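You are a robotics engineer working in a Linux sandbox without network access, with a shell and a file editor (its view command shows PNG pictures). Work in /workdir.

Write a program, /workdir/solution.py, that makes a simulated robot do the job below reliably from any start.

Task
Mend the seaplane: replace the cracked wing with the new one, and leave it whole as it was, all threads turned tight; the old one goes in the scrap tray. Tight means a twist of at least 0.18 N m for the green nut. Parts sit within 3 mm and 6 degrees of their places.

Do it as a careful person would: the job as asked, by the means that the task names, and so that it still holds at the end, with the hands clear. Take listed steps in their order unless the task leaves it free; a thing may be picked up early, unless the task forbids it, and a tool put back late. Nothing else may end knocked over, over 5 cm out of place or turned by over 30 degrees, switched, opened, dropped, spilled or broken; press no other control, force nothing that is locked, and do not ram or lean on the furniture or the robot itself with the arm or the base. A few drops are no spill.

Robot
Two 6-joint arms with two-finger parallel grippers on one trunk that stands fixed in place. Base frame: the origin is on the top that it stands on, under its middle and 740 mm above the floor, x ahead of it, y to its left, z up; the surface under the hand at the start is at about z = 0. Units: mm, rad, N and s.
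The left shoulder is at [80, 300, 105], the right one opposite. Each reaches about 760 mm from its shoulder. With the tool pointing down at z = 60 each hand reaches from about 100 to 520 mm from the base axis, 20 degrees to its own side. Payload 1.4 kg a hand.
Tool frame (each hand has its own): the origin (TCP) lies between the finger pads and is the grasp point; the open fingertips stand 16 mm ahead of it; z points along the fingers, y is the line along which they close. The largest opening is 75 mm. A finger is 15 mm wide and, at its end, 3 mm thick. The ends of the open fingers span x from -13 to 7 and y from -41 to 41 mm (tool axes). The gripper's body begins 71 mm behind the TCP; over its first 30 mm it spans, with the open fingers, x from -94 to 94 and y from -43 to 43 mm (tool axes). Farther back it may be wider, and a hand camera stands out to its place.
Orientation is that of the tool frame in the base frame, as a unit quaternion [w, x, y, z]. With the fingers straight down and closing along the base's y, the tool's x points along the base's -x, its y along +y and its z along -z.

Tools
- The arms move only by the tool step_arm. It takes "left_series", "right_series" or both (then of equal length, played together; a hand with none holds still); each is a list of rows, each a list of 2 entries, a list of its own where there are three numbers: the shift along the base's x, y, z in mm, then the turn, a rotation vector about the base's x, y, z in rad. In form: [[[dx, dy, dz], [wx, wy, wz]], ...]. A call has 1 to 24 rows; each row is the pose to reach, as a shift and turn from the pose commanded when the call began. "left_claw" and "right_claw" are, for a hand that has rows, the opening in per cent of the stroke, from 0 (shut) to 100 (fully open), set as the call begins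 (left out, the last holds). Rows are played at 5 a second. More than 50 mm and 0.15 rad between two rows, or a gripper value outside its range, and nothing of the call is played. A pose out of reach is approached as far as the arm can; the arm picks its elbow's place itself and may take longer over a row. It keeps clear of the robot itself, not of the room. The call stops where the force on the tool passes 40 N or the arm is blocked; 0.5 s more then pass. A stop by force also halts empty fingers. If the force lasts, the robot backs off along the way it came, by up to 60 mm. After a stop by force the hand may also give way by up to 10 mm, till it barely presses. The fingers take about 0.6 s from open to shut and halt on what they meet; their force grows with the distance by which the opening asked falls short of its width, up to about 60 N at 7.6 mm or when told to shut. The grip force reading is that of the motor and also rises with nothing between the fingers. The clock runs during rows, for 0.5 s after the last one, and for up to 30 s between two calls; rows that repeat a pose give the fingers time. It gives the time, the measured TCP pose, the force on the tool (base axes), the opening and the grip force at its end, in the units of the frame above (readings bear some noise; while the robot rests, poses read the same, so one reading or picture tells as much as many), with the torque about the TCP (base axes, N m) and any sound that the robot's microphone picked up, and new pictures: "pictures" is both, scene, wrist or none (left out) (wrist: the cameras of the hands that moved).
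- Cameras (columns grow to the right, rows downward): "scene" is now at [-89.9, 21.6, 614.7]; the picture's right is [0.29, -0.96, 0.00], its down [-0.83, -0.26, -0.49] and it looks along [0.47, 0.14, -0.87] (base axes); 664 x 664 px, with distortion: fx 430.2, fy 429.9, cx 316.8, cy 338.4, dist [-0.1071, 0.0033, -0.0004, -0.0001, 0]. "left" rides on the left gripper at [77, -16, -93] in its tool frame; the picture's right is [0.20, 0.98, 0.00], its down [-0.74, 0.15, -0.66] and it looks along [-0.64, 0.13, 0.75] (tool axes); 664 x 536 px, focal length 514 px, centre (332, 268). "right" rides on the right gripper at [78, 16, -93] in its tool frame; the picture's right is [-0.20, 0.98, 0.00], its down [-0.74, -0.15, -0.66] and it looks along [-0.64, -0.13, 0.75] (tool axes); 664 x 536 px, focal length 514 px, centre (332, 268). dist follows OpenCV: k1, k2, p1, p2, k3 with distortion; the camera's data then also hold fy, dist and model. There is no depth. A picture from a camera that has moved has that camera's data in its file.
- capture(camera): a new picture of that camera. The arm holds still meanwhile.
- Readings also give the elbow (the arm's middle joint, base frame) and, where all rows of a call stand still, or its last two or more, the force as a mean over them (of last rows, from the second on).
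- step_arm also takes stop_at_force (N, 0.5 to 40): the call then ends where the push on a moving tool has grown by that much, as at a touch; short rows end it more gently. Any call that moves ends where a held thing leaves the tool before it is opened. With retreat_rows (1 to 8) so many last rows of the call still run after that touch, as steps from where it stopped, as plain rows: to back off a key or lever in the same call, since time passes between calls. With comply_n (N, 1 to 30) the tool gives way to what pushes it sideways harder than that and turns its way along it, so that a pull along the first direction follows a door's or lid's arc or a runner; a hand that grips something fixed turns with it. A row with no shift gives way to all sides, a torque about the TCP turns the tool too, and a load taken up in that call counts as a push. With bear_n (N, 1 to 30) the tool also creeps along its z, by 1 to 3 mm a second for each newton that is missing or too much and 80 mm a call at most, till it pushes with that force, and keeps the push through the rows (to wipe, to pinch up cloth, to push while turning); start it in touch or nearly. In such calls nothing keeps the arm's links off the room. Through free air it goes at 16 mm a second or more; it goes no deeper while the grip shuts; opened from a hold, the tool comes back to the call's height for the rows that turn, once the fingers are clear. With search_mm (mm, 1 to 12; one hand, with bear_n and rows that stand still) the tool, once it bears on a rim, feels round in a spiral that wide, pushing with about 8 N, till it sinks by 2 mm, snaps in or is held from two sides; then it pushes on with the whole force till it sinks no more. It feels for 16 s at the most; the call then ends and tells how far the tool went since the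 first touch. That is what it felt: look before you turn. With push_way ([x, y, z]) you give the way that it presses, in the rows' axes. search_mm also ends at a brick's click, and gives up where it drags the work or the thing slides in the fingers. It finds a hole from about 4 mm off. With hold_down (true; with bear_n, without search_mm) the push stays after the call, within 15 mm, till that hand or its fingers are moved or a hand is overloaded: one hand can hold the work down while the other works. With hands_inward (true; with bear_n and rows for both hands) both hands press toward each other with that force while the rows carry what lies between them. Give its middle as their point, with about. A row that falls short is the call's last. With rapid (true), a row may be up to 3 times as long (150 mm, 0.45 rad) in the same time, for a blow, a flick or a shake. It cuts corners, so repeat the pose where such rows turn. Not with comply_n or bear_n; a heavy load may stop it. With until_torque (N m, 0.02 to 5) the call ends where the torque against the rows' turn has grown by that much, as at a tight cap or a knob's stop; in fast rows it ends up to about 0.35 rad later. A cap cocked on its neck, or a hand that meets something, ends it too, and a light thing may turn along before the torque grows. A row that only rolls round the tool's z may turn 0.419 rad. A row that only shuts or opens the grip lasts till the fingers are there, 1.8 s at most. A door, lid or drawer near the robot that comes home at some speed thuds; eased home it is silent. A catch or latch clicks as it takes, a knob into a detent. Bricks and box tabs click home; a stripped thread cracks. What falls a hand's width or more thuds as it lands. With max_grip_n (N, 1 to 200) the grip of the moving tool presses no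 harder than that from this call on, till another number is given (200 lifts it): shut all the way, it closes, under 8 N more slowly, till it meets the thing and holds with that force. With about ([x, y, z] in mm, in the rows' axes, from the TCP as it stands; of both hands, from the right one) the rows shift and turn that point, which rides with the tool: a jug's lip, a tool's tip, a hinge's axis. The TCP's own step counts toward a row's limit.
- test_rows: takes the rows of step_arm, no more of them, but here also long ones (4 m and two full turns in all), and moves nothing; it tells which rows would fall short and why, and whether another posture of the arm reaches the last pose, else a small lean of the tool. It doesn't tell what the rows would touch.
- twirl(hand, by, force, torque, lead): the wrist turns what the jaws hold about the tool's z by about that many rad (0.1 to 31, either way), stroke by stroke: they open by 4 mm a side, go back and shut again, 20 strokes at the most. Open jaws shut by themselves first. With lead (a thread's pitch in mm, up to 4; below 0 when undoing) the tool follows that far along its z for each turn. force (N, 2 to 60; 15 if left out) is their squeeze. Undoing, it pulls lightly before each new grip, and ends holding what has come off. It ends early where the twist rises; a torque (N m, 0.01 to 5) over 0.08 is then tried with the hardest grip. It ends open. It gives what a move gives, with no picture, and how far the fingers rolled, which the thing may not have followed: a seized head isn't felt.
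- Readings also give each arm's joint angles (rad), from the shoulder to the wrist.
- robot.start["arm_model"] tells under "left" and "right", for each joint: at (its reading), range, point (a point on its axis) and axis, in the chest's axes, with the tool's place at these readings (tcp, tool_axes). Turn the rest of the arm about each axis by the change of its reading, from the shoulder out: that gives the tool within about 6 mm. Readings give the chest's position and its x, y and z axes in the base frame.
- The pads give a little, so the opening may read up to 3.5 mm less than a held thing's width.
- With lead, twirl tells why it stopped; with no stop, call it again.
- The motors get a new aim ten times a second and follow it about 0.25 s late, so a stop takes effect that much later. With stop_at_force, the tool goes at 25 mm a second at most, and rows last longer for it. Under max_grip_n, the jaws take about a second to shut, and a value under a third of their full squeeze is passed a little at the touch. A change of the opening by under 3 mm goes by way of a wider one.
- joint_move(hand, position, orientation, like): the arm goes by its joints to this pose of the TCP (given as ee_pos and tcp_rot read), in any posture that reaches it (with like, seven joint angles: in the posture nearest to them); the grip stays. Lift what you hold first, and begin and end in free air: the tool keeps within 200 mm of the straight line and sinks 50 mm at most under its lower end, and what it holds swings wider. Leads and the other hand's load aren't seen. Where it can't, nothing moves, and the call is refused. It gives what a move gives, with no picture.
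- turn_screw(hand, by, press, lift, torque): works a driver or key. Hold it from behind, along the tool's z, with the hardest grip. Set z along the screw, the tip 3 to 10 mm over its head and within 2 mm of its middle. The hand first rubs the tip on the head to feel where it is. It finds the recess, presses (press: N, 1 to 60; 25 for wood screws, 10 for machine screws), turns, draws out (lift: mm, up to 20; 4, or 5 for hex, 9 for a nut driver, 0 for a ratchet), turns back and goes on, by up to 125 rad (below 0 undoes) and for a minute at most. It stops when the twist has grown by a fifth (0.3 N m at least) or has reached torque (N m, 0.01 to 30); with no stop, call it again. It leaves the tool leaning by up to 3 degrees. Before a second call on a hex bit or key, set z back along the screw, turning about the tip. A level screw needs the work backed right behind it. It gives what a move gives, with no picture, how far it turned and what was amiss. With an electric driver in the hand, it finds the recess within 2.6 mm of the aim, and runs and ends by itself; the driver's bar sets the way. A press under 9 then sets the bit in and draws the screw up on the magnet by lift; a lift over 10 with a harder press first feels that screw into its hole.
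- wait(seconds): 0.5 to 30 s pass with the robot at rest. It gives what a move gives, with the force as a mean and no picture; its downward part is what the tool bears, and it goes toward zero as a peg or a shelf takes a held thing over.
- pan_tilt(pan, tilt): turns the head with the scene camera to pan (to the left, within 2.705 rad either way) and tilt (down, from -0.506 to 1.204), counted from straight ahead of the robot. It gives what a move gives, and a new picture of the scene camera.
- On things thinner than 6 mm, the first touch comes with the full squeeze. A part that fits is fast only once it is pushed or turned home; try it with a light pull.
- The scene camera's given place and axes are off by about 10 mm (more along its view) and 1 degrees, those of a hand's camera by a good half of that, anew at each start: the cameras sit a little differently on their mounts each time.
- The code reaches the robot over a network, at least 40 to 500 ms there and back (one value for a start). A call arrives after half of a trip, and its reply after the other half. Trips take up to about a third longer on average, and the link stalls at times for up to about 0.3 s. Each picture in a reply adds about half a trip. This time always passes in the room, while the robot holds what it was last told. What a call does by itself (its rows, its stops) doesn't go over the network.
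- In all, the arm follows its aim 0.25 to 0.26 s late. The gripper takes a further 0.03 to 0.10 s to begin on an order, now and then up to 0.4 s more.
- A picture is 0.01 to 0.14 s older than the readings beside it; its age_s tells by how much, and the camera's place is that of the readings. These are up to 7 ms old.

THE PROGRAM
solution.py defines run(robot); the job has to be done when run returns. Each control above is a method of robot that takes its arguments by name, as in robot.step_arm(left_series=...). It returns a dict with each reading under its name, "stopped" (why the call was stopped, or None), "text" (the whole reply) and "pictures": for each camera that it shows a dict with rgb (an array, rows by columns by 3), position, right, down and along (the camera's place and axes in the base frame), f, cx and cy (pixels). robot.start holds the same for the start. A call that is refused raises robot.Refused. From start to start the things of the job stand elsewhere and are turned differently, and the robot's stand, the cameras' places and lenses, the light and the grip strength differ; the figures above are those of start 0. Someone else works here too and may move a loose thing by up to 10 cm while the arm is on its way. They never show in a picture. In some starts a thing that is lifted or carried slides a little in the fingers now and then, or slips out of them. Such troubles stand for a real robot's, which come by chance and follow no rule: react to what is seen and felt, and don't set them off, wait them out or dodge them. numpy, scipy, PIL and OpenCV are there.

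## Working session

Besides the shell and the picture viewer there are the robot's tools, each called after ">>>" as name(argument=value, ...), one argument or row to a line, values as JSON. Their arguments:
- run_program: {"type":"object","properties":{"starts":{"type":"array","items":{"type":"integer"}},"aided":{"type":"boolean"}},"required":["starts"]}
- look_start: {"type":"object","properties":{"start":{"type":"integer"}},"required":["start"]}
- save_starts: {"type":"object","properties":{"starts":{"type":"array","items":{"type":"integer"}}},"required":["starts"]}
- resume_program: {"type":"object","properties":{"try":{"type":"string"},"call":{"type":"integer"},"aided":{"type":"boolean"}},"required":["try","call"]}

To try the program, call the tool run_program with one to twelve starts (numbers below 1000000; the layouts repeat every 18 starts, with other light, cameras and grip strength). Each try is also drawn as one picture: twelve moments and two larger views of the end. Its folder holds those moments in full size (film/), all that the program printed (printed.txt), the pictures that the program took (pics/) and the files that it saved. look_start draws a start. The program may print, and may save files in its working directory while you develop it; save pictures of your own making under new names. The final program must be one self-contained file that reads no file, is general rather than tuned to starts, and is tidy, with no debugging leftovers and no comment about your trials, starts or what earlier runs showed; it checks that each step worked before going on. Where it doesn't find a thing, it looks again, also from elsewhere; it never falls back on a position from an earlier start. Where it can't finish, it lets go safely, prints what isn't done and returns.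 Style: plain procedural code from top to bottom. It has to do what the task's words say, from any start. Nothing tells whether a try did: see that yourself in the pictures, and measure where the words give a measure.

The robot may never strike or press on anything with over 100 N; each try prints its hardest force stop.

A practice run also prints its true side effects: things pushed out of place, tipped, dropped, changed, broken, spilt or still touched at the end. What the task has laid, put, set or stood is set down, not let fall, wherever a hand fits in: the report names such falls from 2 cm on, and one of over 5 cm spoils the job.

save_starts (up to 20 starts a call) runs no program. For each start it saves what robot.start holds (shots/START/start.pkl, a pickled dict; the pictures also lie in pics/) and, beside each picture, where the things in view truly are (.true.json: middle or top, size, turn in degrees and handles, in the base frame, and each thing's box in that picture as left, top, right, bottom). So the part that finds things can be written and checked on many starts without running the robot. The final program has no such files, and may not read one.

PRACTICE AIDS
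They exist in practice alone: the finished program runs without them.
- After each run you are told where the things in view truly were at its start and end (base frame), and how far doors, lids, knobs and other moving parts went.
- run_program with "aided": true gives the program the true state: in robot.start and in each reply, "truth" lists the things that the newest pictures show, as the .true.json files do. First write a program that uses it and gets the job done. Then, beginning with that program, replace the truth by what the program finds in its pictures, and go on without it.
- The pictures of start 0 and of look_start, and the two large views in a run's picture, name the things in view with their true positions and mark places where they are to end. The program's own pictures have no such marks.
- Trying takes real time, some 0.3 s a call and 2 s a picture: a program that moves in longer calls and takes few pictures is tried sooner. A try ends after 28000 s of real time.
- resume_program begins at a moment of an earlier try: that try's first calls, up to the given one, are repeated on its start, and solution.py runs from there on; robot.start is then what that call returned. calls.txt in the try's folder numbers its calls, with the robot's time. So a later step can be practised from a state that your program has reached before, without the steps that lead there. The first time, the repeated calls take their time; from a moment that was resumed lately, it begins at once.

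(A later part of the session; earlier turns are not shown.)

```bash
cd /workdir && sed -n 481,940p solution.py
```

```text
def search(view, tops, z, yaws, near=None, within=150.0, count=4):
    """The level poses at the height z where the painted tops show best, as (score, pose)."""
    layers = [from_above(view, view['paint'][paint], z + height) for paint, height, _ in tops]
    eye = None if near is None else view['pose'][:3, 3] - [near[0], near[1], z]
    scores = np.array([sum(cv2.filter2D(layer, -1, stencil(top[2], yaw, eye), borderType=cv2.BORDER_CONSTANT)
                           for layer, top in zip(layers, tops)) for yaw in yaws]) / len(tops)
    best, which = scores.max(0), scores.argmax(0)
    x, y = np.meshgrid(np.arange(AREA[0], AREA[1], CELL), np.arange(AREA[2], AREA[3], CELL))
    if near is not None:
        best[np.hypot(x - near[0], y - near[1]) > within] = -1
    found = []
    for _ in range(count):
        k = np.unravel_index(best.argmax(), best.shape)
        if best[k] > 0.2:
            found.append((float(best[k]), at(x[k], y[k], z, yaws[which[k]])))
        best[np.hypot(x - x[k], y - y[k]) < 25] = -1
    return found


# ---------------------------------------------------------------- the arms' geometry

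LOWEST = np.radians([-140, -88, -88, -176, -88, -118])
HIGHEST = np.radians([140, 118, 85, -2, 88, 118])
DOWN = np.diag([-1.0, 1.0, -1.0])
WRIST_TO_TCP = np.array([44, 0, 166.3])
UPPER_ARM, FOREARM = 264.03, np.array([245.0, 0, 60])
PLAY = 0.11 * DEG  # the first joint's backlash
FRICTION = np.radians([0.26, 0.22, 0.28, 0.3, 0.2, 0.18])  # by how much each joint trails its command
STIFFNESS = np.array([80, 80, 80, 10, 10, 10])  # of the joints, N m per rad
OPEN = 75.0
PARKED = np.radians([35, -10, 10, -25, 0, 0])


def foot(hand):
    return np.array([60, 300 * SIDE[hand], 0.0])


def tool_pose(hand, a):
    """The tool's pose at these joint angles."""
    pitch = np.cumsum(a[1:4])
    wrist = [20, 0, 105] + ry(pitch[0]) @ [0, 0, UPPER_ARM] + ry(pitch[1]) @ FOREARM + ry(pitch[2]) @ [0, 0, -74]
    R = rz(a[0]) @ ry(pitch[2]) @ rx(a[4]) @ rz(a[5]) @ DOWN
    return frame(R, foot(hand) + rz(a[0]) @ wrist + R @ WRIST_TO_TCP)


def joints(hand, T):
    """The joint angles for a pose of the tool; beyond its reach the arm is stretched."""
    wrist = T[:3, 3] - T[:3, :3] @ WRIST_TO_TCP - foot(hand)
    swing = np.arctan2(wrist[1], wrist[0])
    M = rz(-swing) @ T[:3, :3] @ DOWN
    pitch = np.arctan2(M[0, 2], M[2, 2])
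    x, z = np.hypot(*wrist[:2]) - 20 + 74 * np.sin(pitch), wrist[2] - 105 + 74 * np.cos(pitch)
    upper, fore, far = UPPER_ARM, np.linalg.norm(FOREARM), np.hypot(x, z)
    shoulder = np.arctan2(x, z) - np.arccos(np.clip((upper ** 2 + far ** 2 - fore ** 2) / (2 * upper * far), -1, 1))
    elbow = (np.arccos(np.clip((far ** 2 - upper ** 2 - fore ** 2) / (2 * upper * fore), -1, 1))
             - np.arctan2(FOREARM[0], FOREARM[2]))
    return np.array([swing, shoulder, elbow, pitch - shoulder - elbow,
                     np.arcsin(np.clip(-M[1, 2], -1, 1)), np.arctan2(M[1, 0], M[1, 1])])


def bend(a, offsets):
    """What the true joint angles have more than the motors read: offsets and the wrist's sag."""
    return offsets - 0.6 * DEG * np.array([0, 0, 0, np.sin(a[1:4].sum()), np.sin(a[4]), 0])


def motor_angles(hand, T):
    arm = job.arm[hand]
    a = joints(hand, inv(arm.stand) @ T)
    return a - bend(a, arm.offsets)


def true_pose(hand, a):
    arm = job.arm[hand]
    return arm.stand @ tool_pose(hand, a + bend(a, arm.offsets))


def leeway(hand, a):
    """How far these angles stay from the joints' stops, a stretched elbow and the other arm's place (rad)."""
    return min((a - LOWEST).min(), (HIGHEST - a).min(), a[2] + 60 * DEG, SIDE[hand] * a[0] + 115 * DEG)


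def spare(hand, T):
    return leeway(hand, motor_angles(hand, T))


def where(hand):
    return true_pose(hand, job.arm[hand].angles)


def aimed(hand):
    return true_pose(hand, job.arm[hand].aim)


def give(hand, a, force, moment=(0, 0, 0)):
    """By how much the soft joints yield to a load on the tool."""
    T = tool_pose(hand, a)
    nudged = [tool_pose(hand, a + 0.001 * axis) for axis in np.eye(6)]
    return np.array([(X - T)[:3, 3] @ force + 1000 * turn_of(X[:3, :3] @ T[:3, :3].T) @ moment
                     for X in nudged]) / STIFFNESS


def pressing(hand, T, force):
    """The motor angles to aim at so that the arm, held at T, pushes straight down with this force."""
    a = motor_angles(hand, T)
    return a - give(hand, a, (0, 0, force))


def hand_points(width):
    """Points on the fingers and the gripper's body (tool frame), and the room that each needs."""
    points = []
    for z, back, thick in ((16, -5, 3), (6, -15, 5), (-8, -28, 8), (-22, -40, 14), (-38, -55, 20), (-55, -70, 25)):
        for side in (-1, 1):
            points += [[x, side * (width / 2 + 4), z] for x in np.linspace(back, 6, 2 + int(-back / 14))]
            points += [[6, side * (width / 2 + thick), z], [6, side * width / 2, z]]
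    points += [[x, y, z] for x in np.linspace(-94, 94, 13) for y in np.linspace(-45, 45, 7) for z in (-71, -110)]
    points += [[x, y, -160] for x in (-100, -44, 20, 94) for y in (-55, 0, 55)]
    points = np.array(points)
    return points, 10 * ramp(points[:, 2], 0, -50)


def shape_points(shape):
    return np.array([[x, y, z] for x0, x1, y0, y1, z0, z1 in shape['boxes']
                     for x in np.linspace(x0, x1, 2 + int((x1 - x0) / 12)) for y in (y0, 0, y1) for z in (z0, z1)])


def distance(points, but=()):
    """Each point's distance from the nearest known thing."""
    nearest = np.full(len(points), 1000.0)
    for name, pose in job.pose.items():
        if name not in but:
            local, boxes = apply(inv(pose), points)[:, None], SHAPES[name]['boxes']
            beyond = np.maximum(boxes[:, 0::2] - local, local - boxes[:, 1::2])
            nearest = np.minimum(nearest, (np.linalg.norm(np.maximum(beyond, 0), axis=2)
                                           + np.minimum(beyond.max(2), 0)).min(1))
    return nearest


def clearance(hand, T, points, need=0.0, but=()):
    """The least room that points of a hand's tool frame have to spare at the pose T."""
    points = apply(T, points)
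    return (np.minimum(distance(points, [*but, f'{hand} arm']), points[:, 2]) - need).min()


# ---------------------------------------------------------------- moving

def take_in(reply):
    """Note a reply's readings."""
    job.now = reply
    for hand in HANDS:
        arm, side = job.arm[hand], SIDE[hand]
        q, (w, x, y, z) = reply[hand + '_joint angles'], reply[hand + '_tcp_rot']
        by_joints = tool_pose(hand, np.array([-side * q[0], q[1], q[3] - np.pi / 2, q[4] - np.pi / 2,
                                              side * (q[5] - np.pi / 2), side * q[6]]))
        read = blend(frame(Rotation.from_quat([x, y, z, w]).as_matrix()), by_joints, 0.5)
        read[:3, 3] = reply[hand + '_ee_pos']
        angles = joints(hand, read)
        angles[0] = np.clip(arm.angles[0], angles[0] - PLAY, angles[0] + PLAY)
        arm.angles, arm.width = angles, reply[hand + '_grip_width']
    return reply


def find_aim(hand):
    """Reckon from the load that the arm feels where it would come to rest if it were free."""
    arm = job.arm[hand]
    arm.aim = arm.angles - give(hand, arm.angles, job.now[hand + '_force'], job.now[hand + '_moment'])
    arm.ahead = np.zeros(6)


def order(tool, **how):
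    try:
        return take_in(getattr(job.robot, tool)(**how))
    except job.robot.Refused as refusal:
        for hand in HANDS:
            find_aim(hand)
        raise Stuck(f'the robot refused a call: {refusal}')


def next_rows(hand, path, longest):
    """Take the rows for one call off the front of a path of motor angles.

    Each joint is sent a little ahead of its aim, against its friction.
    """
    arm, rows = job.arm[hand], []
    start = last = tool_pose(hand, arm.aim + arm.ahead)
    while path and len(rows) < 24 and gap(start, last)[1] < 2.6:
        step = path[0] - arm.aim
        ahead = arm.ahead + ramp(np.abs(step), 0, 0.08 * DEG) * (FRICTION * np.sign(step) - arm.ahead)
        T = tool_pose(hand, path[0] + ahead)
        far, angle = gap(last, T)
        if far > 45 or angle > longest:
            path.insert(0, arm.aim + step / 2)
            continue
        rows.append([(T[:3, 3] - start[:3, 3]).tolist(), turn_of(T[:3, :3] @ start[:3, :3].T).tolist()])
        arm.aim, arm.ahead, last = path.pop(0), ahead, T
    return rows


def play_rows(hand, path, width=None, touching=False, look=False, **how):
    """Move through a list of motor angles, one a row; tells whether it stopped or fell short.

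    In free air the next move sets out from where the arm came to rest. While it is `touching`,
    the aim stays as it is, so that the arm presses no harder from call to call.
    """
    arm, path, stopped, slipped = job.arm[hand], list(path), False, False
    if width is not None:
        how[hand + '_claw'] = float(np.clip(100 * width / OPEN, 0, 100))
    while path and not stopped and not slipped:
        how[hand + '_series'] = next_rows(hand, path, 0.44 if how.get('rapid') else 0.147)
        reply = order('step_arm', pictures='wrist' if look and not path else 'none', **how)
        far, angle = gap(where(hand), aimed(hand))
        stopped = bool(reply['stopped']) or far > (45 if touching else 30) or angle > 20 * DEG
        slipped = arm.load and arm.width < arm.span - 6
    if stopped or (not touching and far > 5 and np.linalg.norm(job.now[hand + '_force']) > 6):
        find_aim(hand)
    elif not touching:
        behind = np.clip(arm.aim - arm.angles, -0.3 * DEG, 0.3 * DEG)
        arm.aim, arm.ahead = arm.angles, np.clip(arm.ahead + 0.6 * behind, -DEG, DEG)
    if slipped:
        job.pose[arm.load] = where(hand) @ arm.grip
        raise Lost(arm.load)
    return stopped


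def glide(hand, goal, step=20.0, look=False, **how):
    """Take the tool straight to a pose."""
    here = aimed(hand)
    far, angle = gap(here, goal)
    count = int(max(far / step, angle / 0.1)) + 1
    path = [motor_angles(hand, blend(here, goal, (k + 1) / count)) for k in range(count)]
    return play_rows(hand, path + path[-1:] * look, look=look, **how)


def settle(hand, goal, within=0.7, tries=6):
    """Correct until the tool has come to a pose, against the joints' friction."""
    for _ in range(tries):
        far, angle = gap(where(hand), goal)
        if far < within and angle < within * 0.7 * DEG:
            return True
        if glide(hand, goal, 8.0):
            break
    return False


def set_jaws(hand, width, **how):
    return play_rows(hand, [job.arm[hand].aim] * 3, width, **how)


def swing_path(hand, corners):
    """Motor angles in short steps through the given ones."""
    path = []
    for a, b in zip(corners, corners[1:]):
        poses = [tool_pose(hand, a + (b - a) * t) for t in np.linspace(0, 1, 9)]
        far, angle = 8 * np.max([gap(A, B) for A, B in zip(poses, poses[1:])], axis=0)
        count = int(max(far / 25, angle / 0.1)) + 1
        path += [a + (b - a) * (k + 1) / count for k in range(count)]
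    return path


def raised(hand, T, rise):
    """A pose above T. Where the wrist could not follow otherwise, it leans outward about the held part's foot."""
    arm, T = job.arm[hand], up(T, rise)
    pivot = apply(T, apply(arm.grip, [0, 0, -height_of(arm.load)]) if arm.load else [0, 0, 16])
    axis = at(*pivot, motor_angles(hand, T)[0])
    for _ in range(30):
        over = motor_angles(hand, T)[3] - HIGHEST[3] + 3 * DEG
        if over < 0.3 * DEG:
            break
        T = axis @ frame(ry(-min(over, 2 * DEG))) @ inv(axis) @ T
    return T


def back_off(hand, rise):
    glide(hand, raised(hand, where(hand), rise), 12.0)


def routes(hand, goal):
    """Ways to a pose as lists of motor angles, the short ones first: up and aside, across, and down again."""
    def corners(T):
        swing, found = motor_angles(hand, T)[0], [(0, [])]
        for rise, (out, forward) in product((0, 35, 75, 125, 185), ((0, 0), (70, 0), (0, 70), (-90, 0))):
            a = motor_angles(hand, raised(hand, at(forward + out * np.cos(swing), out * np.sin(swing)) @ T, rise))
            if (rise or out or forward) and leeway(hand, a) > -2 * DEG:
                found.append((rise + abs(out) + forward, [a]))
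        return found

    for (_, first), (_, last) in sorted(product(corners(aimed(hand)), corners(goal)), key=lambda w: w[0][0] + w[1][0]):
        yield swing_path(hand, [job.arm[hand].aim] + first + last + [motor_angles(hand, goal)])


def free_way(hand, goal, width):
    """The shortest way to a pose on which the hand, and what it holds, keeps clear of the things on the table."""
    arm, here = job.arm[hand], where(hand)
    points, need = hand_points(max(arm.width, width or 0))
    if arm.load:
        carried = apply(arm.grip, shape_points(SHAPES[arm.load]))
        points, need = np.vstack([points, carried]), np.r_[need, np.zeros(len(carried))]
    room = [clearance(hand, T, points, need, [arm.load]) for T in (here, goal)]
    best, most = None, -15.0
    for path in routes(hand, goal):
        worst = 0.0
        for a in path[:-1]:
            T = true_pose(hand, a)
            wanted = min(25, room[0] - 1 + 0.2 * gap(T, here)[0], room[1] - 1 + 0.2 * gap(T, goal)[0])
            worst = min(worst, clearance(hand, T, points, need, [arm.load]) - wanted)
            if worst <= most:
                break
        if worst > most:
            best, most = path, worst
        if most == 0:
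            break
    if best is None:
        raise Stuck(f'the {hand} hand has no free way')
    return best


def travel(hand, goal, width=None, look=False):
    """Take the tool to a pose in free air, with the other arm folded away."""
    for other in HANDS:
        if other != hand:
            park(other)
    job.arm[hand].parked = False
    for _ in range(3):
        path = free_way(hand, goal, width)
        if not play_rows(hand, path + path[-1:] * look, width, look=look):
            return
        back_off(hand, 50)
    raise Stuck(f'the {hand} arm is blocked')


def park(hand):
    """Fold the arm away to its own side."""
    if not job.arm[hand].parked:
        for arm in job.arm.values():
            arm.parked = True
        travel(hand, true_pose(hand, PARKED * [SIDE[hand], 1, 1, 1, 1, 1]))
        job.arm[hand].parked = True


def park_both():
    for hand in HANDS:
        park(hand)


# ---------------------------------------------------------------- looking

HEAD_POSES = [(0.0, 1.05), (0.6, 1.05), (-0.6, 1.05), (0.0, 1.2)]
# Looks at the plane that show an arm's errors: distance, roll, sway to the side, lean (mm and degrees).
LOOKS = [(130, 0, 0, 20), (110, -50, 12, 16), (100, -100, 0, 8), (80, -20, -15, 8),
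         (130, 45, 15, 32), (90, 100, 0, 8), (110, 70, -15, 16)]


def usual_mount(hand):
    s = SIDE[hand]
    u, _, vt = np.linalg.svd(np.array([[0.2027 * s, 0.9792, 0], [-0.7388, 0.1527 * s, -0.6565],
                                       [-0.6428, 0.1332 * s, 0.7544]]).T)
    return frame(u @ vt, (77.6, -16 * s, -93.7))


def jaws(hand):
    return [(FINGERS[side], at(y=side * job.arm[hand].width / 2)) for side in (-1, 1)]


def mounted(hand, view):
    """A hand's picture, placed where its camera truly is."""
    mount = job.arm[hand].mount
    return dict(view, pose=where(hand) @ mount, fingers=[(shape, inv(mount) @ X) for shape, X in jaws(hand)])


def hand_view(hand):
    """The hand camera's picture of the last call, or else a new one."""
    if hand not in (job.now.get('pictures') or {}):
        play_rows(hand, [job.arm[hand].aim], look=True)
    return mounted(hand, make_view(job.now['pictures'].pop(hand)))


def scene_view(pan=HEAD_POSES[0][0], tilt=HEAD_POSES[0][1]):
    view = make_view(order('pan_tilt', pan=pan, tilt=tilt)['pictures']['scene'])
    view['pose'] = view['pose'] @ job.scene_mount
    paint_table(view)
    return view


def seat(name):
    """A part's proper place in the plane's frame, turned as it is noted; a nut also at its noted height."""
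    noted = inv(job.pose['body']) @ job.pose[name]
    if name in NUTS:
        return at(*PLACES[name][:2, 3], noted[2, 3], yaw_of(noted))
    return nearest_turn(name, PLACES[name], noted)


def play_of(name):
    """How far a part may be off its seat (mm and rad)."""
    return [0] * 6 if name == 'body' else [0, 0, 0.3, 0, 0, 0.05] if name in NUTS else [0.7, 0.6, 0, 0, 0, 0.018]


def put_plane(pose):
    shift = level(pose, 0) @ inv(job.pose['body'])
    for name in job.on_plane:
        job.pose[name] = shift @ job.pose[name]


def others(but):
    """The known parts that may hide others, with their poses."""
    for hand, arm in job.arm.items():
        if arm.load:
            job.pose[arm.load] = where(hand) @ arm.grip
    return [(SHAPES[name], pose) for name, pose in job.pose.items() if name in PLACES and name not in but]


def reach_for(view, point, doubt):
    """How many pixels an edge near a point may be off if the point is `doubt` mm off."""
    return min(90, 4 + 2 * doubt * view['focal'][0] / np.linalg.norm(view['pose'][:3, 3] - point))


def group_tops(group):
    return [(paint, X[2, 3] + z, apply(X, np.c_[polygon, np.zeros(len(polygon))])[:, :2])
            for shape, X in group for paint, z, polygon in shape['tops']]


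def sight_plane(view, doubt, tilt=0.003, but=(), rigid=False):
    """Fit the plane, known to about `doubt` mm, in a picture; None if it doesn't show well."""
    names, guess = [name for name in job.on_plane if name not in but], job.pose['body']
    group = [(SHAPES[name], seat(name)) for name in names]
    play = None if rigid else [play_of(name) for name in names]
    spread, hiding = [doubt, doubt, 200 * tilt, tilt, tilt, doubt / 80], others(names)
    best = fit(view, group, guess, spread, hiding, reach_for(view, up(guess, 100)[:3, 3], doubt), play)
    agrees = best.share > 0.7 and best.count > 15
    if best.share < 0.6:
        for _, pose in search(view, group_tops(group), 0, yaw_of(guess) + np.arange(-88, 89, 4) * DEG,
                              guess[:2, 3], count=3):
            found = fit(view, group, pose, np.maximum(spread, [10, 10, 0, 0, 0, 0.1]), hiding, 15 + 300 * tilt, play)
            best = max(best, found, key=lambda f: f.count * f.share * (1.3 - 0.1 * gap(f.pose, guess)[1]))
    best.places = dict(zip(names, best.places))
    return best if agrees or (best.share > 0.45 and best.count > 30) else None


def follow_plane(view, doubt=4, tilt=0.003, but=()):
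    """Note where the plane is now; gives its fit, or None. If someone has moved it, its home goes along."""
    found = sight_plane(view, doubt, tilt, but)
    if found:
        before = job.pose['body']
        put_plane(found.pose)
        if min(gap(job.pose['body'] @ PLACES[nut], before @ PLACES[nut])[0] for nut in NUTS) > 20:
            job.home = job.pose['body'] @ inv(before) @ job.home
        job.pose.update({name: job.pose['body'] @ X for name, X in found.places.items() if name not in NUTS})
    return found


def view_pose(hand, point, far, roll, sway=0.0, least_lean=12, room=25):
    """A pose from which the hand's camera sees a point, with this much room from the things on the table, or None."""
    swing = np.arctan2(*(point - foot(hand))[1::-1])
    points, need = hand_points(OPEN)
    for lean in [*range(least_lean, 50, 4), *range(least_lean - 4, -21, -4)]:
        R = rz(swing) @ ry(-lean * DEG) @ rx(sway * DEG) @ rz(roll * DEG) @ DOWN
        T = frame(R, point - R @ [-15, 0, far])
        while clearance(hand, T, points, need, ['robot']) < room and T[2, 3] < 400:
            T = T @ at(z=-5)
        if spare(hand, T) > 6 * DEG and T[2, 3] < 400 and clearance(hand, T, points, need) > 15:
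            return T
```

```bash
cd /workdir && sed -n 941,1380p solution.py
```

```text
    return None


def arm_errors(hand, x):
    """From numbers of unit spread: the joints' offsets, how the arm stands, and where its camera sits."""
    stand = twist(np.r_[x[6:9] * [3, 3, 1.5], x[9] * 0.3 * DEG, (x[10] * 0.5 - 1) * DEG, 0])
    return (x[:6] * np.radians([1.5, 1.2, 1.2, 2.5, 2, 3]), frame(p=foot(hand)) @ stand @ frame(p=-foot(hand)),
            frame(turn(x[11:14] * 0.25 * DEG)) @ job.arm[hand].mount_by_fingers)


def solve_arms(sightings, x, start):
    """Find the arms' errors and the plane's place that best explain how the hands saw the plane."""
    middle = at(z=100)

    def unpack(x):
        return ({'left': arm_errors('left', x[:14]), 'right': arm_errors('right', x[14:28])},
                start @ at(30 * x[28], 30 * x[29], 0, 0.1 * x[30]))

    def misses(x):
        errors, plane = unpack(x)
        rows = []
        for hand, a, seen in sightings:
            offsets, stand, mount = errors[hand]
            camera = stand @ tool_pose(hand, a + bend(a, offsets)) @ mount
            rows.append(untwist(inv(plane @ middle) @ camera @ seen @ middle) / ([0.35] * 3 + [0.12 * DEG] * 3))
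        return np.r_[np.ravel(rows), x]

    for loss in ('soft_l1', 'cauchy'):
        x = least_squares(misses, x, loss=loss, f_scale=3.0, max_nfev=15, ftol=1e-3).x
    errors, plane = unpack(x)
    for hand, arm in job.arm.items():
        arm.offsets, arm.stand, arm.mount = errors[hand]
    put_plane(plane)
    return x


def calibration_pose(hand, far, roll, sway, lean, room):
    """The pose for one of the LOOKS; where the robot itself is in the way, with less roll or another sway."""
    point = up(job.pose['body'], 105)[:3, 3]
    poses = (view_pose(hand, point, far, share * roll * SIDE[hand], sway + more, lean, room)
             for share, more in product((1, 0.75, 0.5), (0, 14, -14)))
    return next((T for T in poses if T is not None), None)


def calibrate():
    """Learn where the hands and cameras truly are from many looks at the plane; tells whether they sufficed."""
    sightings, x, start = [], np.zeros(31), job.pose['body']
    for hand in HANDS:
        arm, mounts, seen = job.arm[hand], [], 0
        for look in LOOKS:
            doubt = 25 if seen == 0 else 10 if seen < 3 else 4
            if not get_to(hand, calibration_pose(hand, *look, 20 + doubt)):
                continue
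            view = hand_view(hand)
            fingers = fit(dict(view, pose=usual_mount(hand), fingers=[]), jaws(hand), at(),
                          [4, 4, 4, 0.004, 0.004, 0.004], reach=30)
            if fingers.share > 0.4:
                mounts.append(untwist(fingers.pose))
                arm.mount = arm.mount_by_fingers = inv(twist(np.median(mounts, axis=0))) @ usual_mount(hand)
            view = mounted(hand, view)
            found = sight_plane(view, doubt, doubt / 250, rigid=True)
            if found and seen > 1 and gap(found.pose, job.pose['body'])[0] > 25:
                seen = 0
                break
            if found:
                seen += 1
                sightings.append((hand, arm.angles, inv(view['pose']) @ found.pose))
                x = solve_arms(sightings, x, start)
        park(hand)
        if seen < 4 or not mounts:
            return False
    return True


def find_plane():
    """Find the whole plane with the head's camera."""
    group = [(SHAPES[name], PLACES[name]) for name in job.on_plane]
    tops = [(YELLOW, 127, rounded(240, 48, 20)), BODY['tops'][0]]
    for head in HEAD_POSES:
        view = scene_view(*head)
        for _, pose in search(view, tops, 0, np.arange(0, 360, 6) * DEG, count=2):
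            found = fit(view, group, pose, [30, 30, 10, 0.015, 0.015, 0.2], reach=8)
            if found.share > 0.45:
                job.pose.update({name: level(found.pose, 0) @ PLACES[name] for name in job.on_plane})
                return view, found.pose
    raise Stuck('the seaplane was not found')


def note_bare_table(view):
    """Add to the map of bare table, and note how far each cell is from its border."""
    job.bare = job.bare | cv2.medianBlur((from_above(view, view['paint'][OTHER], 0, 1.0) < 0.6).astype(np.uint8), 5)
    job.room = cv2.distanceTransform(job.bare, cv2.DIST_L2, 3) * CELL


def find_furniture(view):
    """Note where the tray and the leaflet stand; tells whether the tray shows."""
    leaflet = search(view, LEAFLET['tops'], 0, np.arange(-15, 16, 3) * DEG, (470, 50), 200, 1)
    if leaflet and leaflet[0][0] > 0.35:
        job.pose['leaflet'] = leaflet[0][1]
    if 'cracked wing' not in job.on_plane:
        view['paint'][GREY] = np.maximum(view['paint'][GREY], view['paint'][RED])
    tray = search(view, TRAY['tops'], 0, np.arange(-90, 90, 2) * DEG, (330, -150), 330, 1)
    if tray and tray[0][0] > 0.45:
        job.pose['tray'] = tray[0][1]
        return True
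    return False


def find_tray():
    park_both()
    if not any(find_furniture(scene_view(*head)) for head in HEAD_POSES):
        raise Stuck('the scrap tray was not found')


def height_of(name):
    return SHAPES[name]['boxes'][0, 5]


def symmetry(name):
    return 60 * DEG if name in NUTS else np.pi


def nearest_turn(name, pose, like):
    """Of the poses of a part that look alike, the one turned most like `like`."""
    return min((pose @ at(yaw=yaw) for yaw in np.arange(0, 6.28, symmetry(name))), key=lambda T: gap(T, like)[1])


def resting_poses(name):
    """The ways in which a part may lie on a level, the upright one first."""
    if name in NUTS:
        return [at(z=8), frame(ry(90 * DEG), (0, 0, 13.5))]
    if name == 'cabin':
        return [at(z=18), frame(rx(90 * DEG), (0, 0, 21)), frame(ry(90 * DEG), (0, 0, 47))]
    slopes = np.radians([0, 10, -10, 22, -22, 36, -36])
    return [frame(ry(a), (0, 0, 5 + 115 * abs(np.sin(a)))) for a in slopes] + [frame(rx(90 * DEG), (0, 0, 24))]


def unexplained(view, name):
    """A view with this part's paint alone, wiped out where other known things have it."""
    paint = SHAPES[name]['tops'][0][0]
    image = view['paint'][paint].copy()
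    known = [apply(pose, piece['rows'][:, :3]) for shape, pose in others([name])
             for piece in shape['solids'] if piece['paint'] == paint]
    known += [apply(job.pose[thing], shape_points(SHAPES[thing]))
              for thing in ('leaflet', 'tray')[:1 + (name == 'new wing')] if thing in job.pose]
    for points in known:
        seen = apply(inv(view['pose']), points)
        if (seen[:, 2] > 20).sum() > 2:
            hull = cv2.convexHull(project(view, seen[seen[:, 2] > 20]).astype(np.int32))
            cv2.fillConvexPoly(image, hull, 0)
            cv2.polylines(image, [hull], True, 0, 5)
    return dict(view, paint={paint: image})


def outreach(pose):
    """How far a pose is from the foot of the nearer arm."""
    return min(np.linalg.norm(pose[:3, 3] - foot(hand)) for hand in HANDS)


def may_lie(name, pose):
    """Whether a part at this pose is within reach, rests on something, and is not inside another thing."""
    points = apply(pose, SHAPES[name]['points'])
    return (outreach(pose) < 660 and distance(pose[None, :3, 3], [name])[0] > 1
            and -7 < points[:, 2].min() and (points[:, 2].min() < 22 or distance(points, [name]).min() < 10))


def candidates(view, name, point=None):
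    """Poses where a part seems to lie, the likeliest first; round a given point also tipped ones."""
    view, shape, eye, found = unexplained(view, name), SHAPES[name], view['pose'][:3, 3], []
    stack = max([72] + [PLACES[part][2, 3] + height_of(part) for part in job.on_plane if part not in NUTS + ('body',)])
    yaws = np.arange(0, 180, 15 if name in NUTS else 6) * DEG
    for floor, lie in product(sorted({0, 14, 72, stack, STUD_TOP}), resting_poses(name)[:1 if point is None else None]):
        z, tops, near = floor + lie[2, 3], shape['tops'], None
        if point is not None:
            tops = [(tops[0][0], 0, shape['points'][::3] @ lie[:3, :3].T)]
            near = eye + (point - eye) * (z - eye[2]) / (point[2] - eye[2])
            if z > eye[2] - 60 or (floor > 14 and np.linalg.norm(near[:2] - job.pose['body'][:2, 3]) > 220):
                continue
        found += [(score, pose @ frame(lie[:3, :3])) for score, pose in search(view, tops, z, yaws, near, 160, 3)]
    return [pose for score, pose in sorted(found, key=lambda f: -f[0]) if score > 0.3 and may_lie(name, pose)]


def fit_loose(view, name, guess, doubt, reach, firm=True):
    """Fit a part that lies about at the guess; if `firm`, its height and tilt are well known."""
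    upward, (height, tilt) = np.abs(guess[2, :3]), (2.5, 0.02) if firm else (15, 0.25)
    spread = np.r_[doubt + (height - doubt) * upward, tilt + ((0.3 if name in NUTS else 0.12) - tilt) * upward]
    return fit(view, [(SHAPES[name], at())], guess, spread, others([name]), reach)


def best_around(view, name, near):
    """Of a part's fits in all ways of lying round a first one, that which also agrees best with the last pictures."""
    def worth(found, firm):
        fits = [found] + [fit_loose(earlier, name, found.pose, 3, 12) for earlier in job.glimpses if found.share > 0.4]
        return sum(f.count * f.share for f in fits) * (1 + 0.1 * firm)

    best, most = near, worth(near, True)
    guesses = [job.pose[name]] + candidates(view, name, job.pose[name][:3, 3])[:16]
    for guess, yaw, firm in product(guesses, (0, -20, 20) if name in NUTS else (0,), (True, False)):
        found = fit_loose(view, name, guess @ at(yaw=yaw * DEG), 10, 22, firm)
        value = worth(found, firm) if may_lie(name, found.pose) else 0
        if value > most:
            best, most = found, value
    job.glimpses.append(view)
    return best


def sight_part(view, name, doubt=4):
    """Fit a loose part near its noted pose, or failing that anyhow around; note its pose if it shows well.

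    A part that was seen before and is now behind other things keeps its pose.
    """
    noted, enough = job.pose[name], 8
    found = fit_loose(view, name, noted, doubt, reach_for(view, noted[:3, 3], doubt))
    if found.hidden and doubt < 20:
        return True
    if found.share < 0.65 or doubt > 20:
        found, enough = best_around(view, name, found), 20
    if found.share < 0.5 or found.count < enough:
        return False
    job.pose[name] = nearest_turn(name, found.pose, noted)
    return True


def sight_on_studs(view, name):
    """Note from a picture the plane's pose and a part's on the studs, if it shows there."""
    plane = follow_plane(view, 5, but=[name])
    if not plane:
        return False
    x, _, z = PLACES[name][:3, 3]
    noted = inv(job.pose['body']) @ job.pose[name] if name in job.on_plane else None
    if name in NUTS:
        heights, spread = (SEATED + 1, FREE - 6, FREE - 1), [0.4, 0.4, 1.5, 0.003, 0.003, 0.3]
        guesses = [level(noted, noted[2, 3]) @ at(yaw=yaw * DEG) for yaw in (0, -20, 20) if noted is not None]
        guesses += [at(x, 0, height, yaw * DEG) for height in heights for yaw in (0, -20, 20)]
    else:
        spread = [1, 1, 1.5, 0.02, 0.02, 0.02]
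        guesses = [PLACES[name] if noted is None else noted]
    best = None
    for guess in guesses:
        guess = plane.pose @ at(x, 0, guess[2, 3], yaw_of(guess))
        found = fit(view, [(SHAPES[name], at())], guess, spread, others([name]), 10)
        best = found if best is None or found.share > best.share else best
        if best.share > 0.7:
            break
    local = inv(plane.pose) @ best.pose
    if best.share < 0.5 or best.count < 15 or tilt_of(local) > 3 * DEG:
        return False
    if name not in NUTS and np.linalg.norm(local[:3, 3] - [x, 0, z]) > 2.8:
        return False
    if name in NUTS:
        z = local[2, 3]
        if noted is not None and abs(z - noted[2, 3]) < 1.0:
            z = 0.4 * z + 0.6 * noted[2, 3]
    job.pose[name] = job.pose['body'] @ (at(x, 0, z, yaw_of(local)) if name in NUTS else level(local, z))
    if name not in job.on_plane:
        job.on_plane.append(name)
    return True


def get_to(hand, goal, width=OPEN):
    """Bring a hand to a pose and take a picture, if there is such a pose and the hand can get there."""
    try:
        if goal is not None:
            travel(hand, goal, width, look=True)
    except Stuck:
        return False
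    return goal is not None


def nearer_first(point):
    return sorted(HANDS, key=lambda hand: np.linalg.norm(point - foot(hand)))


def share_in_sight(hand, T, name, pose):
    """How much of a part at a pose the known things leave in sight of a hand's camera, with the tool at T."""
    eye = (T @ job.arm[hand].mount)[:3, 3]
    rays = apply(pose, SHAPES[name]['points'][::3]) - eye
    depth, _ = cast([(shape, at(*-eye) @ X) for shape, X in others([name])], unit(rays))
    return np.mean(depth > np.linalg.norm(rays, axis=1) - 3)


def look_round(name, pose, far, sight):
    """Look with a hand's camera from a few sides where a part may be, until `sight` succeeds on a picture."""
    looks = []
    for sway, hand, roll in product((0, 25, -25), nearer_first(pose[:3, 3]), (0, 70, -70)):
        T = view_pose(hand, pose[:3, 3], far, roll, sway, room=35)
        if T is not None:
            looks.append((max(0.2, 1 - share_in_sight(hand, T, name, pose)), hand, T))
        if sum(hidden <= 0.2 for hidden, *_ in looks) == 3:
            break
    looks.sort(key=lambda look: look[0])
    return any(get_to(hand, T) and sight(hand_view(hand)) for _, hand, T in looks[:3])


def find_on_studs(name):
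    place = job.pose['body'] @ PLACES[name]
    return look_round(name, place, 175 - place[2, 3], lambda view: sight_on_studs(view, name))


def refind_plane(doubtful):
    """Find the plane again with the head's camera; the doubtful part may be on it or not."""
    park_both()
    for head in HEAD_POSES:
        view = scene_view(*head)
        if follow_plane(view, 10) or follow_plane(view, 10, but=[doubtful]):
            return find_furniture(view)
    raise Stuck('the seaplane was not found again')


def search_views():
    """Pictures to search in: from the head, then from the hands of the places that the plane and the tray hide."""
    for head in HEAD_POSES + [(1.3, 1.2), (-1.3, 1.2)]:
        park_both()
        yield scene_view(*head)
    places = apply(job.pose['body'], [(0, 190, 0), (-120, 90, 0), (120, 90, 0), (-120, -30, 0), (120, -30, 0)])
    for roll, point in product((0, 80), [*places, job.pose['tray'][:3, 3]]):
        hand = nearer_first(point)[0]
        if get_to(hand, view_pose(hand, point, 190, roll * SIDE[hand], room=35)):
            yield hand_view(hand)


def locate(name, hints=()):
    """Search for a loose part, and take a close look at what seems to be it."""
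    tried = []
    for view in search_views():
        job.glimpses.append(view)
        for pose in [hint for hint in hints if may_lie(name, hint)] + candidates(view, name)[:4]:
            if sum(gap(pose, other)[0] < 40 for other in tried) < 1 + bool(view['fingers']):
                tried.append(pose)
                job.pose[name] = pose
                far = 190 if 'wing' in name else 110
                if look_round(name, pose, max(far - pose[2, 3] / 2, 70), lambda view: sight_part(view, name, 25)):
                    return
                del job.pose[name]
    raise Stuck(f'the {name} was not found')


def survey():
    """Fold the arms away, find the things, and tune the cameras to the arms."""
    for hand in HANDS:
        glide(hand, frame(ry(-30 * DEG) @ DOWN, up(where(hand), 95)[:3, 3] - [30, 0, 0]))
        job.arm[hand].parked = False
        park(hand)
    view, seen = find_plane()
    for _ in range(4):
        find_furniture(view)
        calibrated, before, plane = calibrate(), seen, job.pose['body']
        view, seen = find_plane()
        if calibrated and gap(before, seen)[0] < 5:
            break
    else:
        raise Stuck('the hands could not get a good look at the seaplane')
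    put_plane(plane)
    job.home = job.pose['body']
    job.scene_mount = inv(view['pose']) @ job.home @ inv(seen) @ view['pose']
    find_tray()
    note_bare_table(scene_view())
    locate('new wing')
    job.pose['rest'] = level(job.pose['new wing'], 0)


# ---------------------------------------------------------------- taking and putting parts

NEARLY_DOWN = 13.0  # a part that has slid in the fingers, or the fingertips, may touch down so much early


def tip_pose(lean, z):
    """The tool with its fingertips' lowest corner at the height z, leaning about the line they close along."""
    return frame(ry(-lean) @ DOWN, (0, 0, z + 5.5 * abs(np.sin(lean)))) @ at(z=-16)


def over(T, height):
    """The tool drawn back upward from T, square to the line along which its fingers close."""
    return at(*height * unit([0, 0, 1] - T[2, 1] * T[:3, 1])) @ T


def tip_height(name):
    """How deep the fingertips reach, in the part's frame."""
    return -4.5 if name in NUTS else -2.5


def fallen(name):
    return tilt_of(job.pose[name]) > 55 * DEG


def lying_frame(name):
    """For a part that has fallen over: a frame in it with z upward and y along its holes, and its half height."""
    shape, upward = SHAPES[name], job.pose[name][2, :3] * ['wing' not in name, 1, 0]
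    upward = unit(upward if name in NUTS else upward * (np.abs(upward) == np.abs(upward).max()))
    half = (shape['points'] @ upward + shape['bevel']).max()
    return frame(np.c_[np.cross([0, 0, 1], upward), [0, 0, 1], upward]), half


def grips(name):
    """The ways to hold a part, as (cost, hand, tool pose in the part's frame), the best first.

    Beside other things the fingers may be set off the middle, or less deep. On a part that slopes they
    are set uphill, so that the lower one stays off the table.
    """
    def hold(x, yaw, lean, aside, shallow):
        middle = base @ at(x, 0, 0, yaw)
        slope = np.clip(4 * (job.pose[name] @ middle)[2, 1], -1, 1)
        y = np.clip(slope + aside, -1, 1) * (gape(name) - span(name) - 6) / 2
        return middle @ at(0, y, 2.5 * abs(slope)) @ tip_pose(lean * DEG, tips + shallow)

    offsets = [0] if name in NUTS else [0, -12, 12, -30, 30] if name == 'cabin' else [0, -18, 18, -55, 55, -85, 85]
    base, tips, yaws = at(), tip_height(name), np.arange(0, 6.28, symmetry(name)) + 90 * DEG * (name in NUTS)
    asides, shallows = ([0], [0]) if name in job.on_plane else ([0, -1, 1], [0, 7, 13.5] if name == 'cabin' else [0])
    if fallen(name):
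        base, half = lying_frame(name)
        tips, yaws, shallows = half - 11, (0, np.pi), [0]
        offsets = offsets[:1 if half > 30 else None]
    ways = [(abs(lean) + 0.6 * abs(x) + 30 * abs(aside) + 3 * shallow, hand, hold(x, yaw, lean, aside, shallow))
            for x, yaw, lean, aside, shallow in product(offsets, yaws, range(-36, 37, 6), asides, shallows)
            for hand in HANDS]
    return sorted(ways, key=lambda way: way[0])


def span(name):
    """A part's width between the fingers."""
    return 2 * height_of(name) if name in job.pose and fallen(name) else THICKNESS[name]


def gape(name):
    return span(name) + (25 if name in NUTS else 17)


def way_out(pose, name):
    """How far a part at this pose must rise to be free."""
    local = inv(job.pose['body']) @ pose
    if np.hypot(local[0, 3], local[1, 3]) < 40 and local[2, 3] > 70:
        return STUD_TOP + height_of(name) + 9 - local[2, 3]
    return 45.0


def strain(hand, name, pose, hold):
    """The cost of gripping a part at a pose and lifting it; infinite where the hand can't."""
    T = pose @ hold
    top = up(T, way_out(pose, name) + 3)
    free = min(spare(hand, T), spare(hand, top)) / DEG
```

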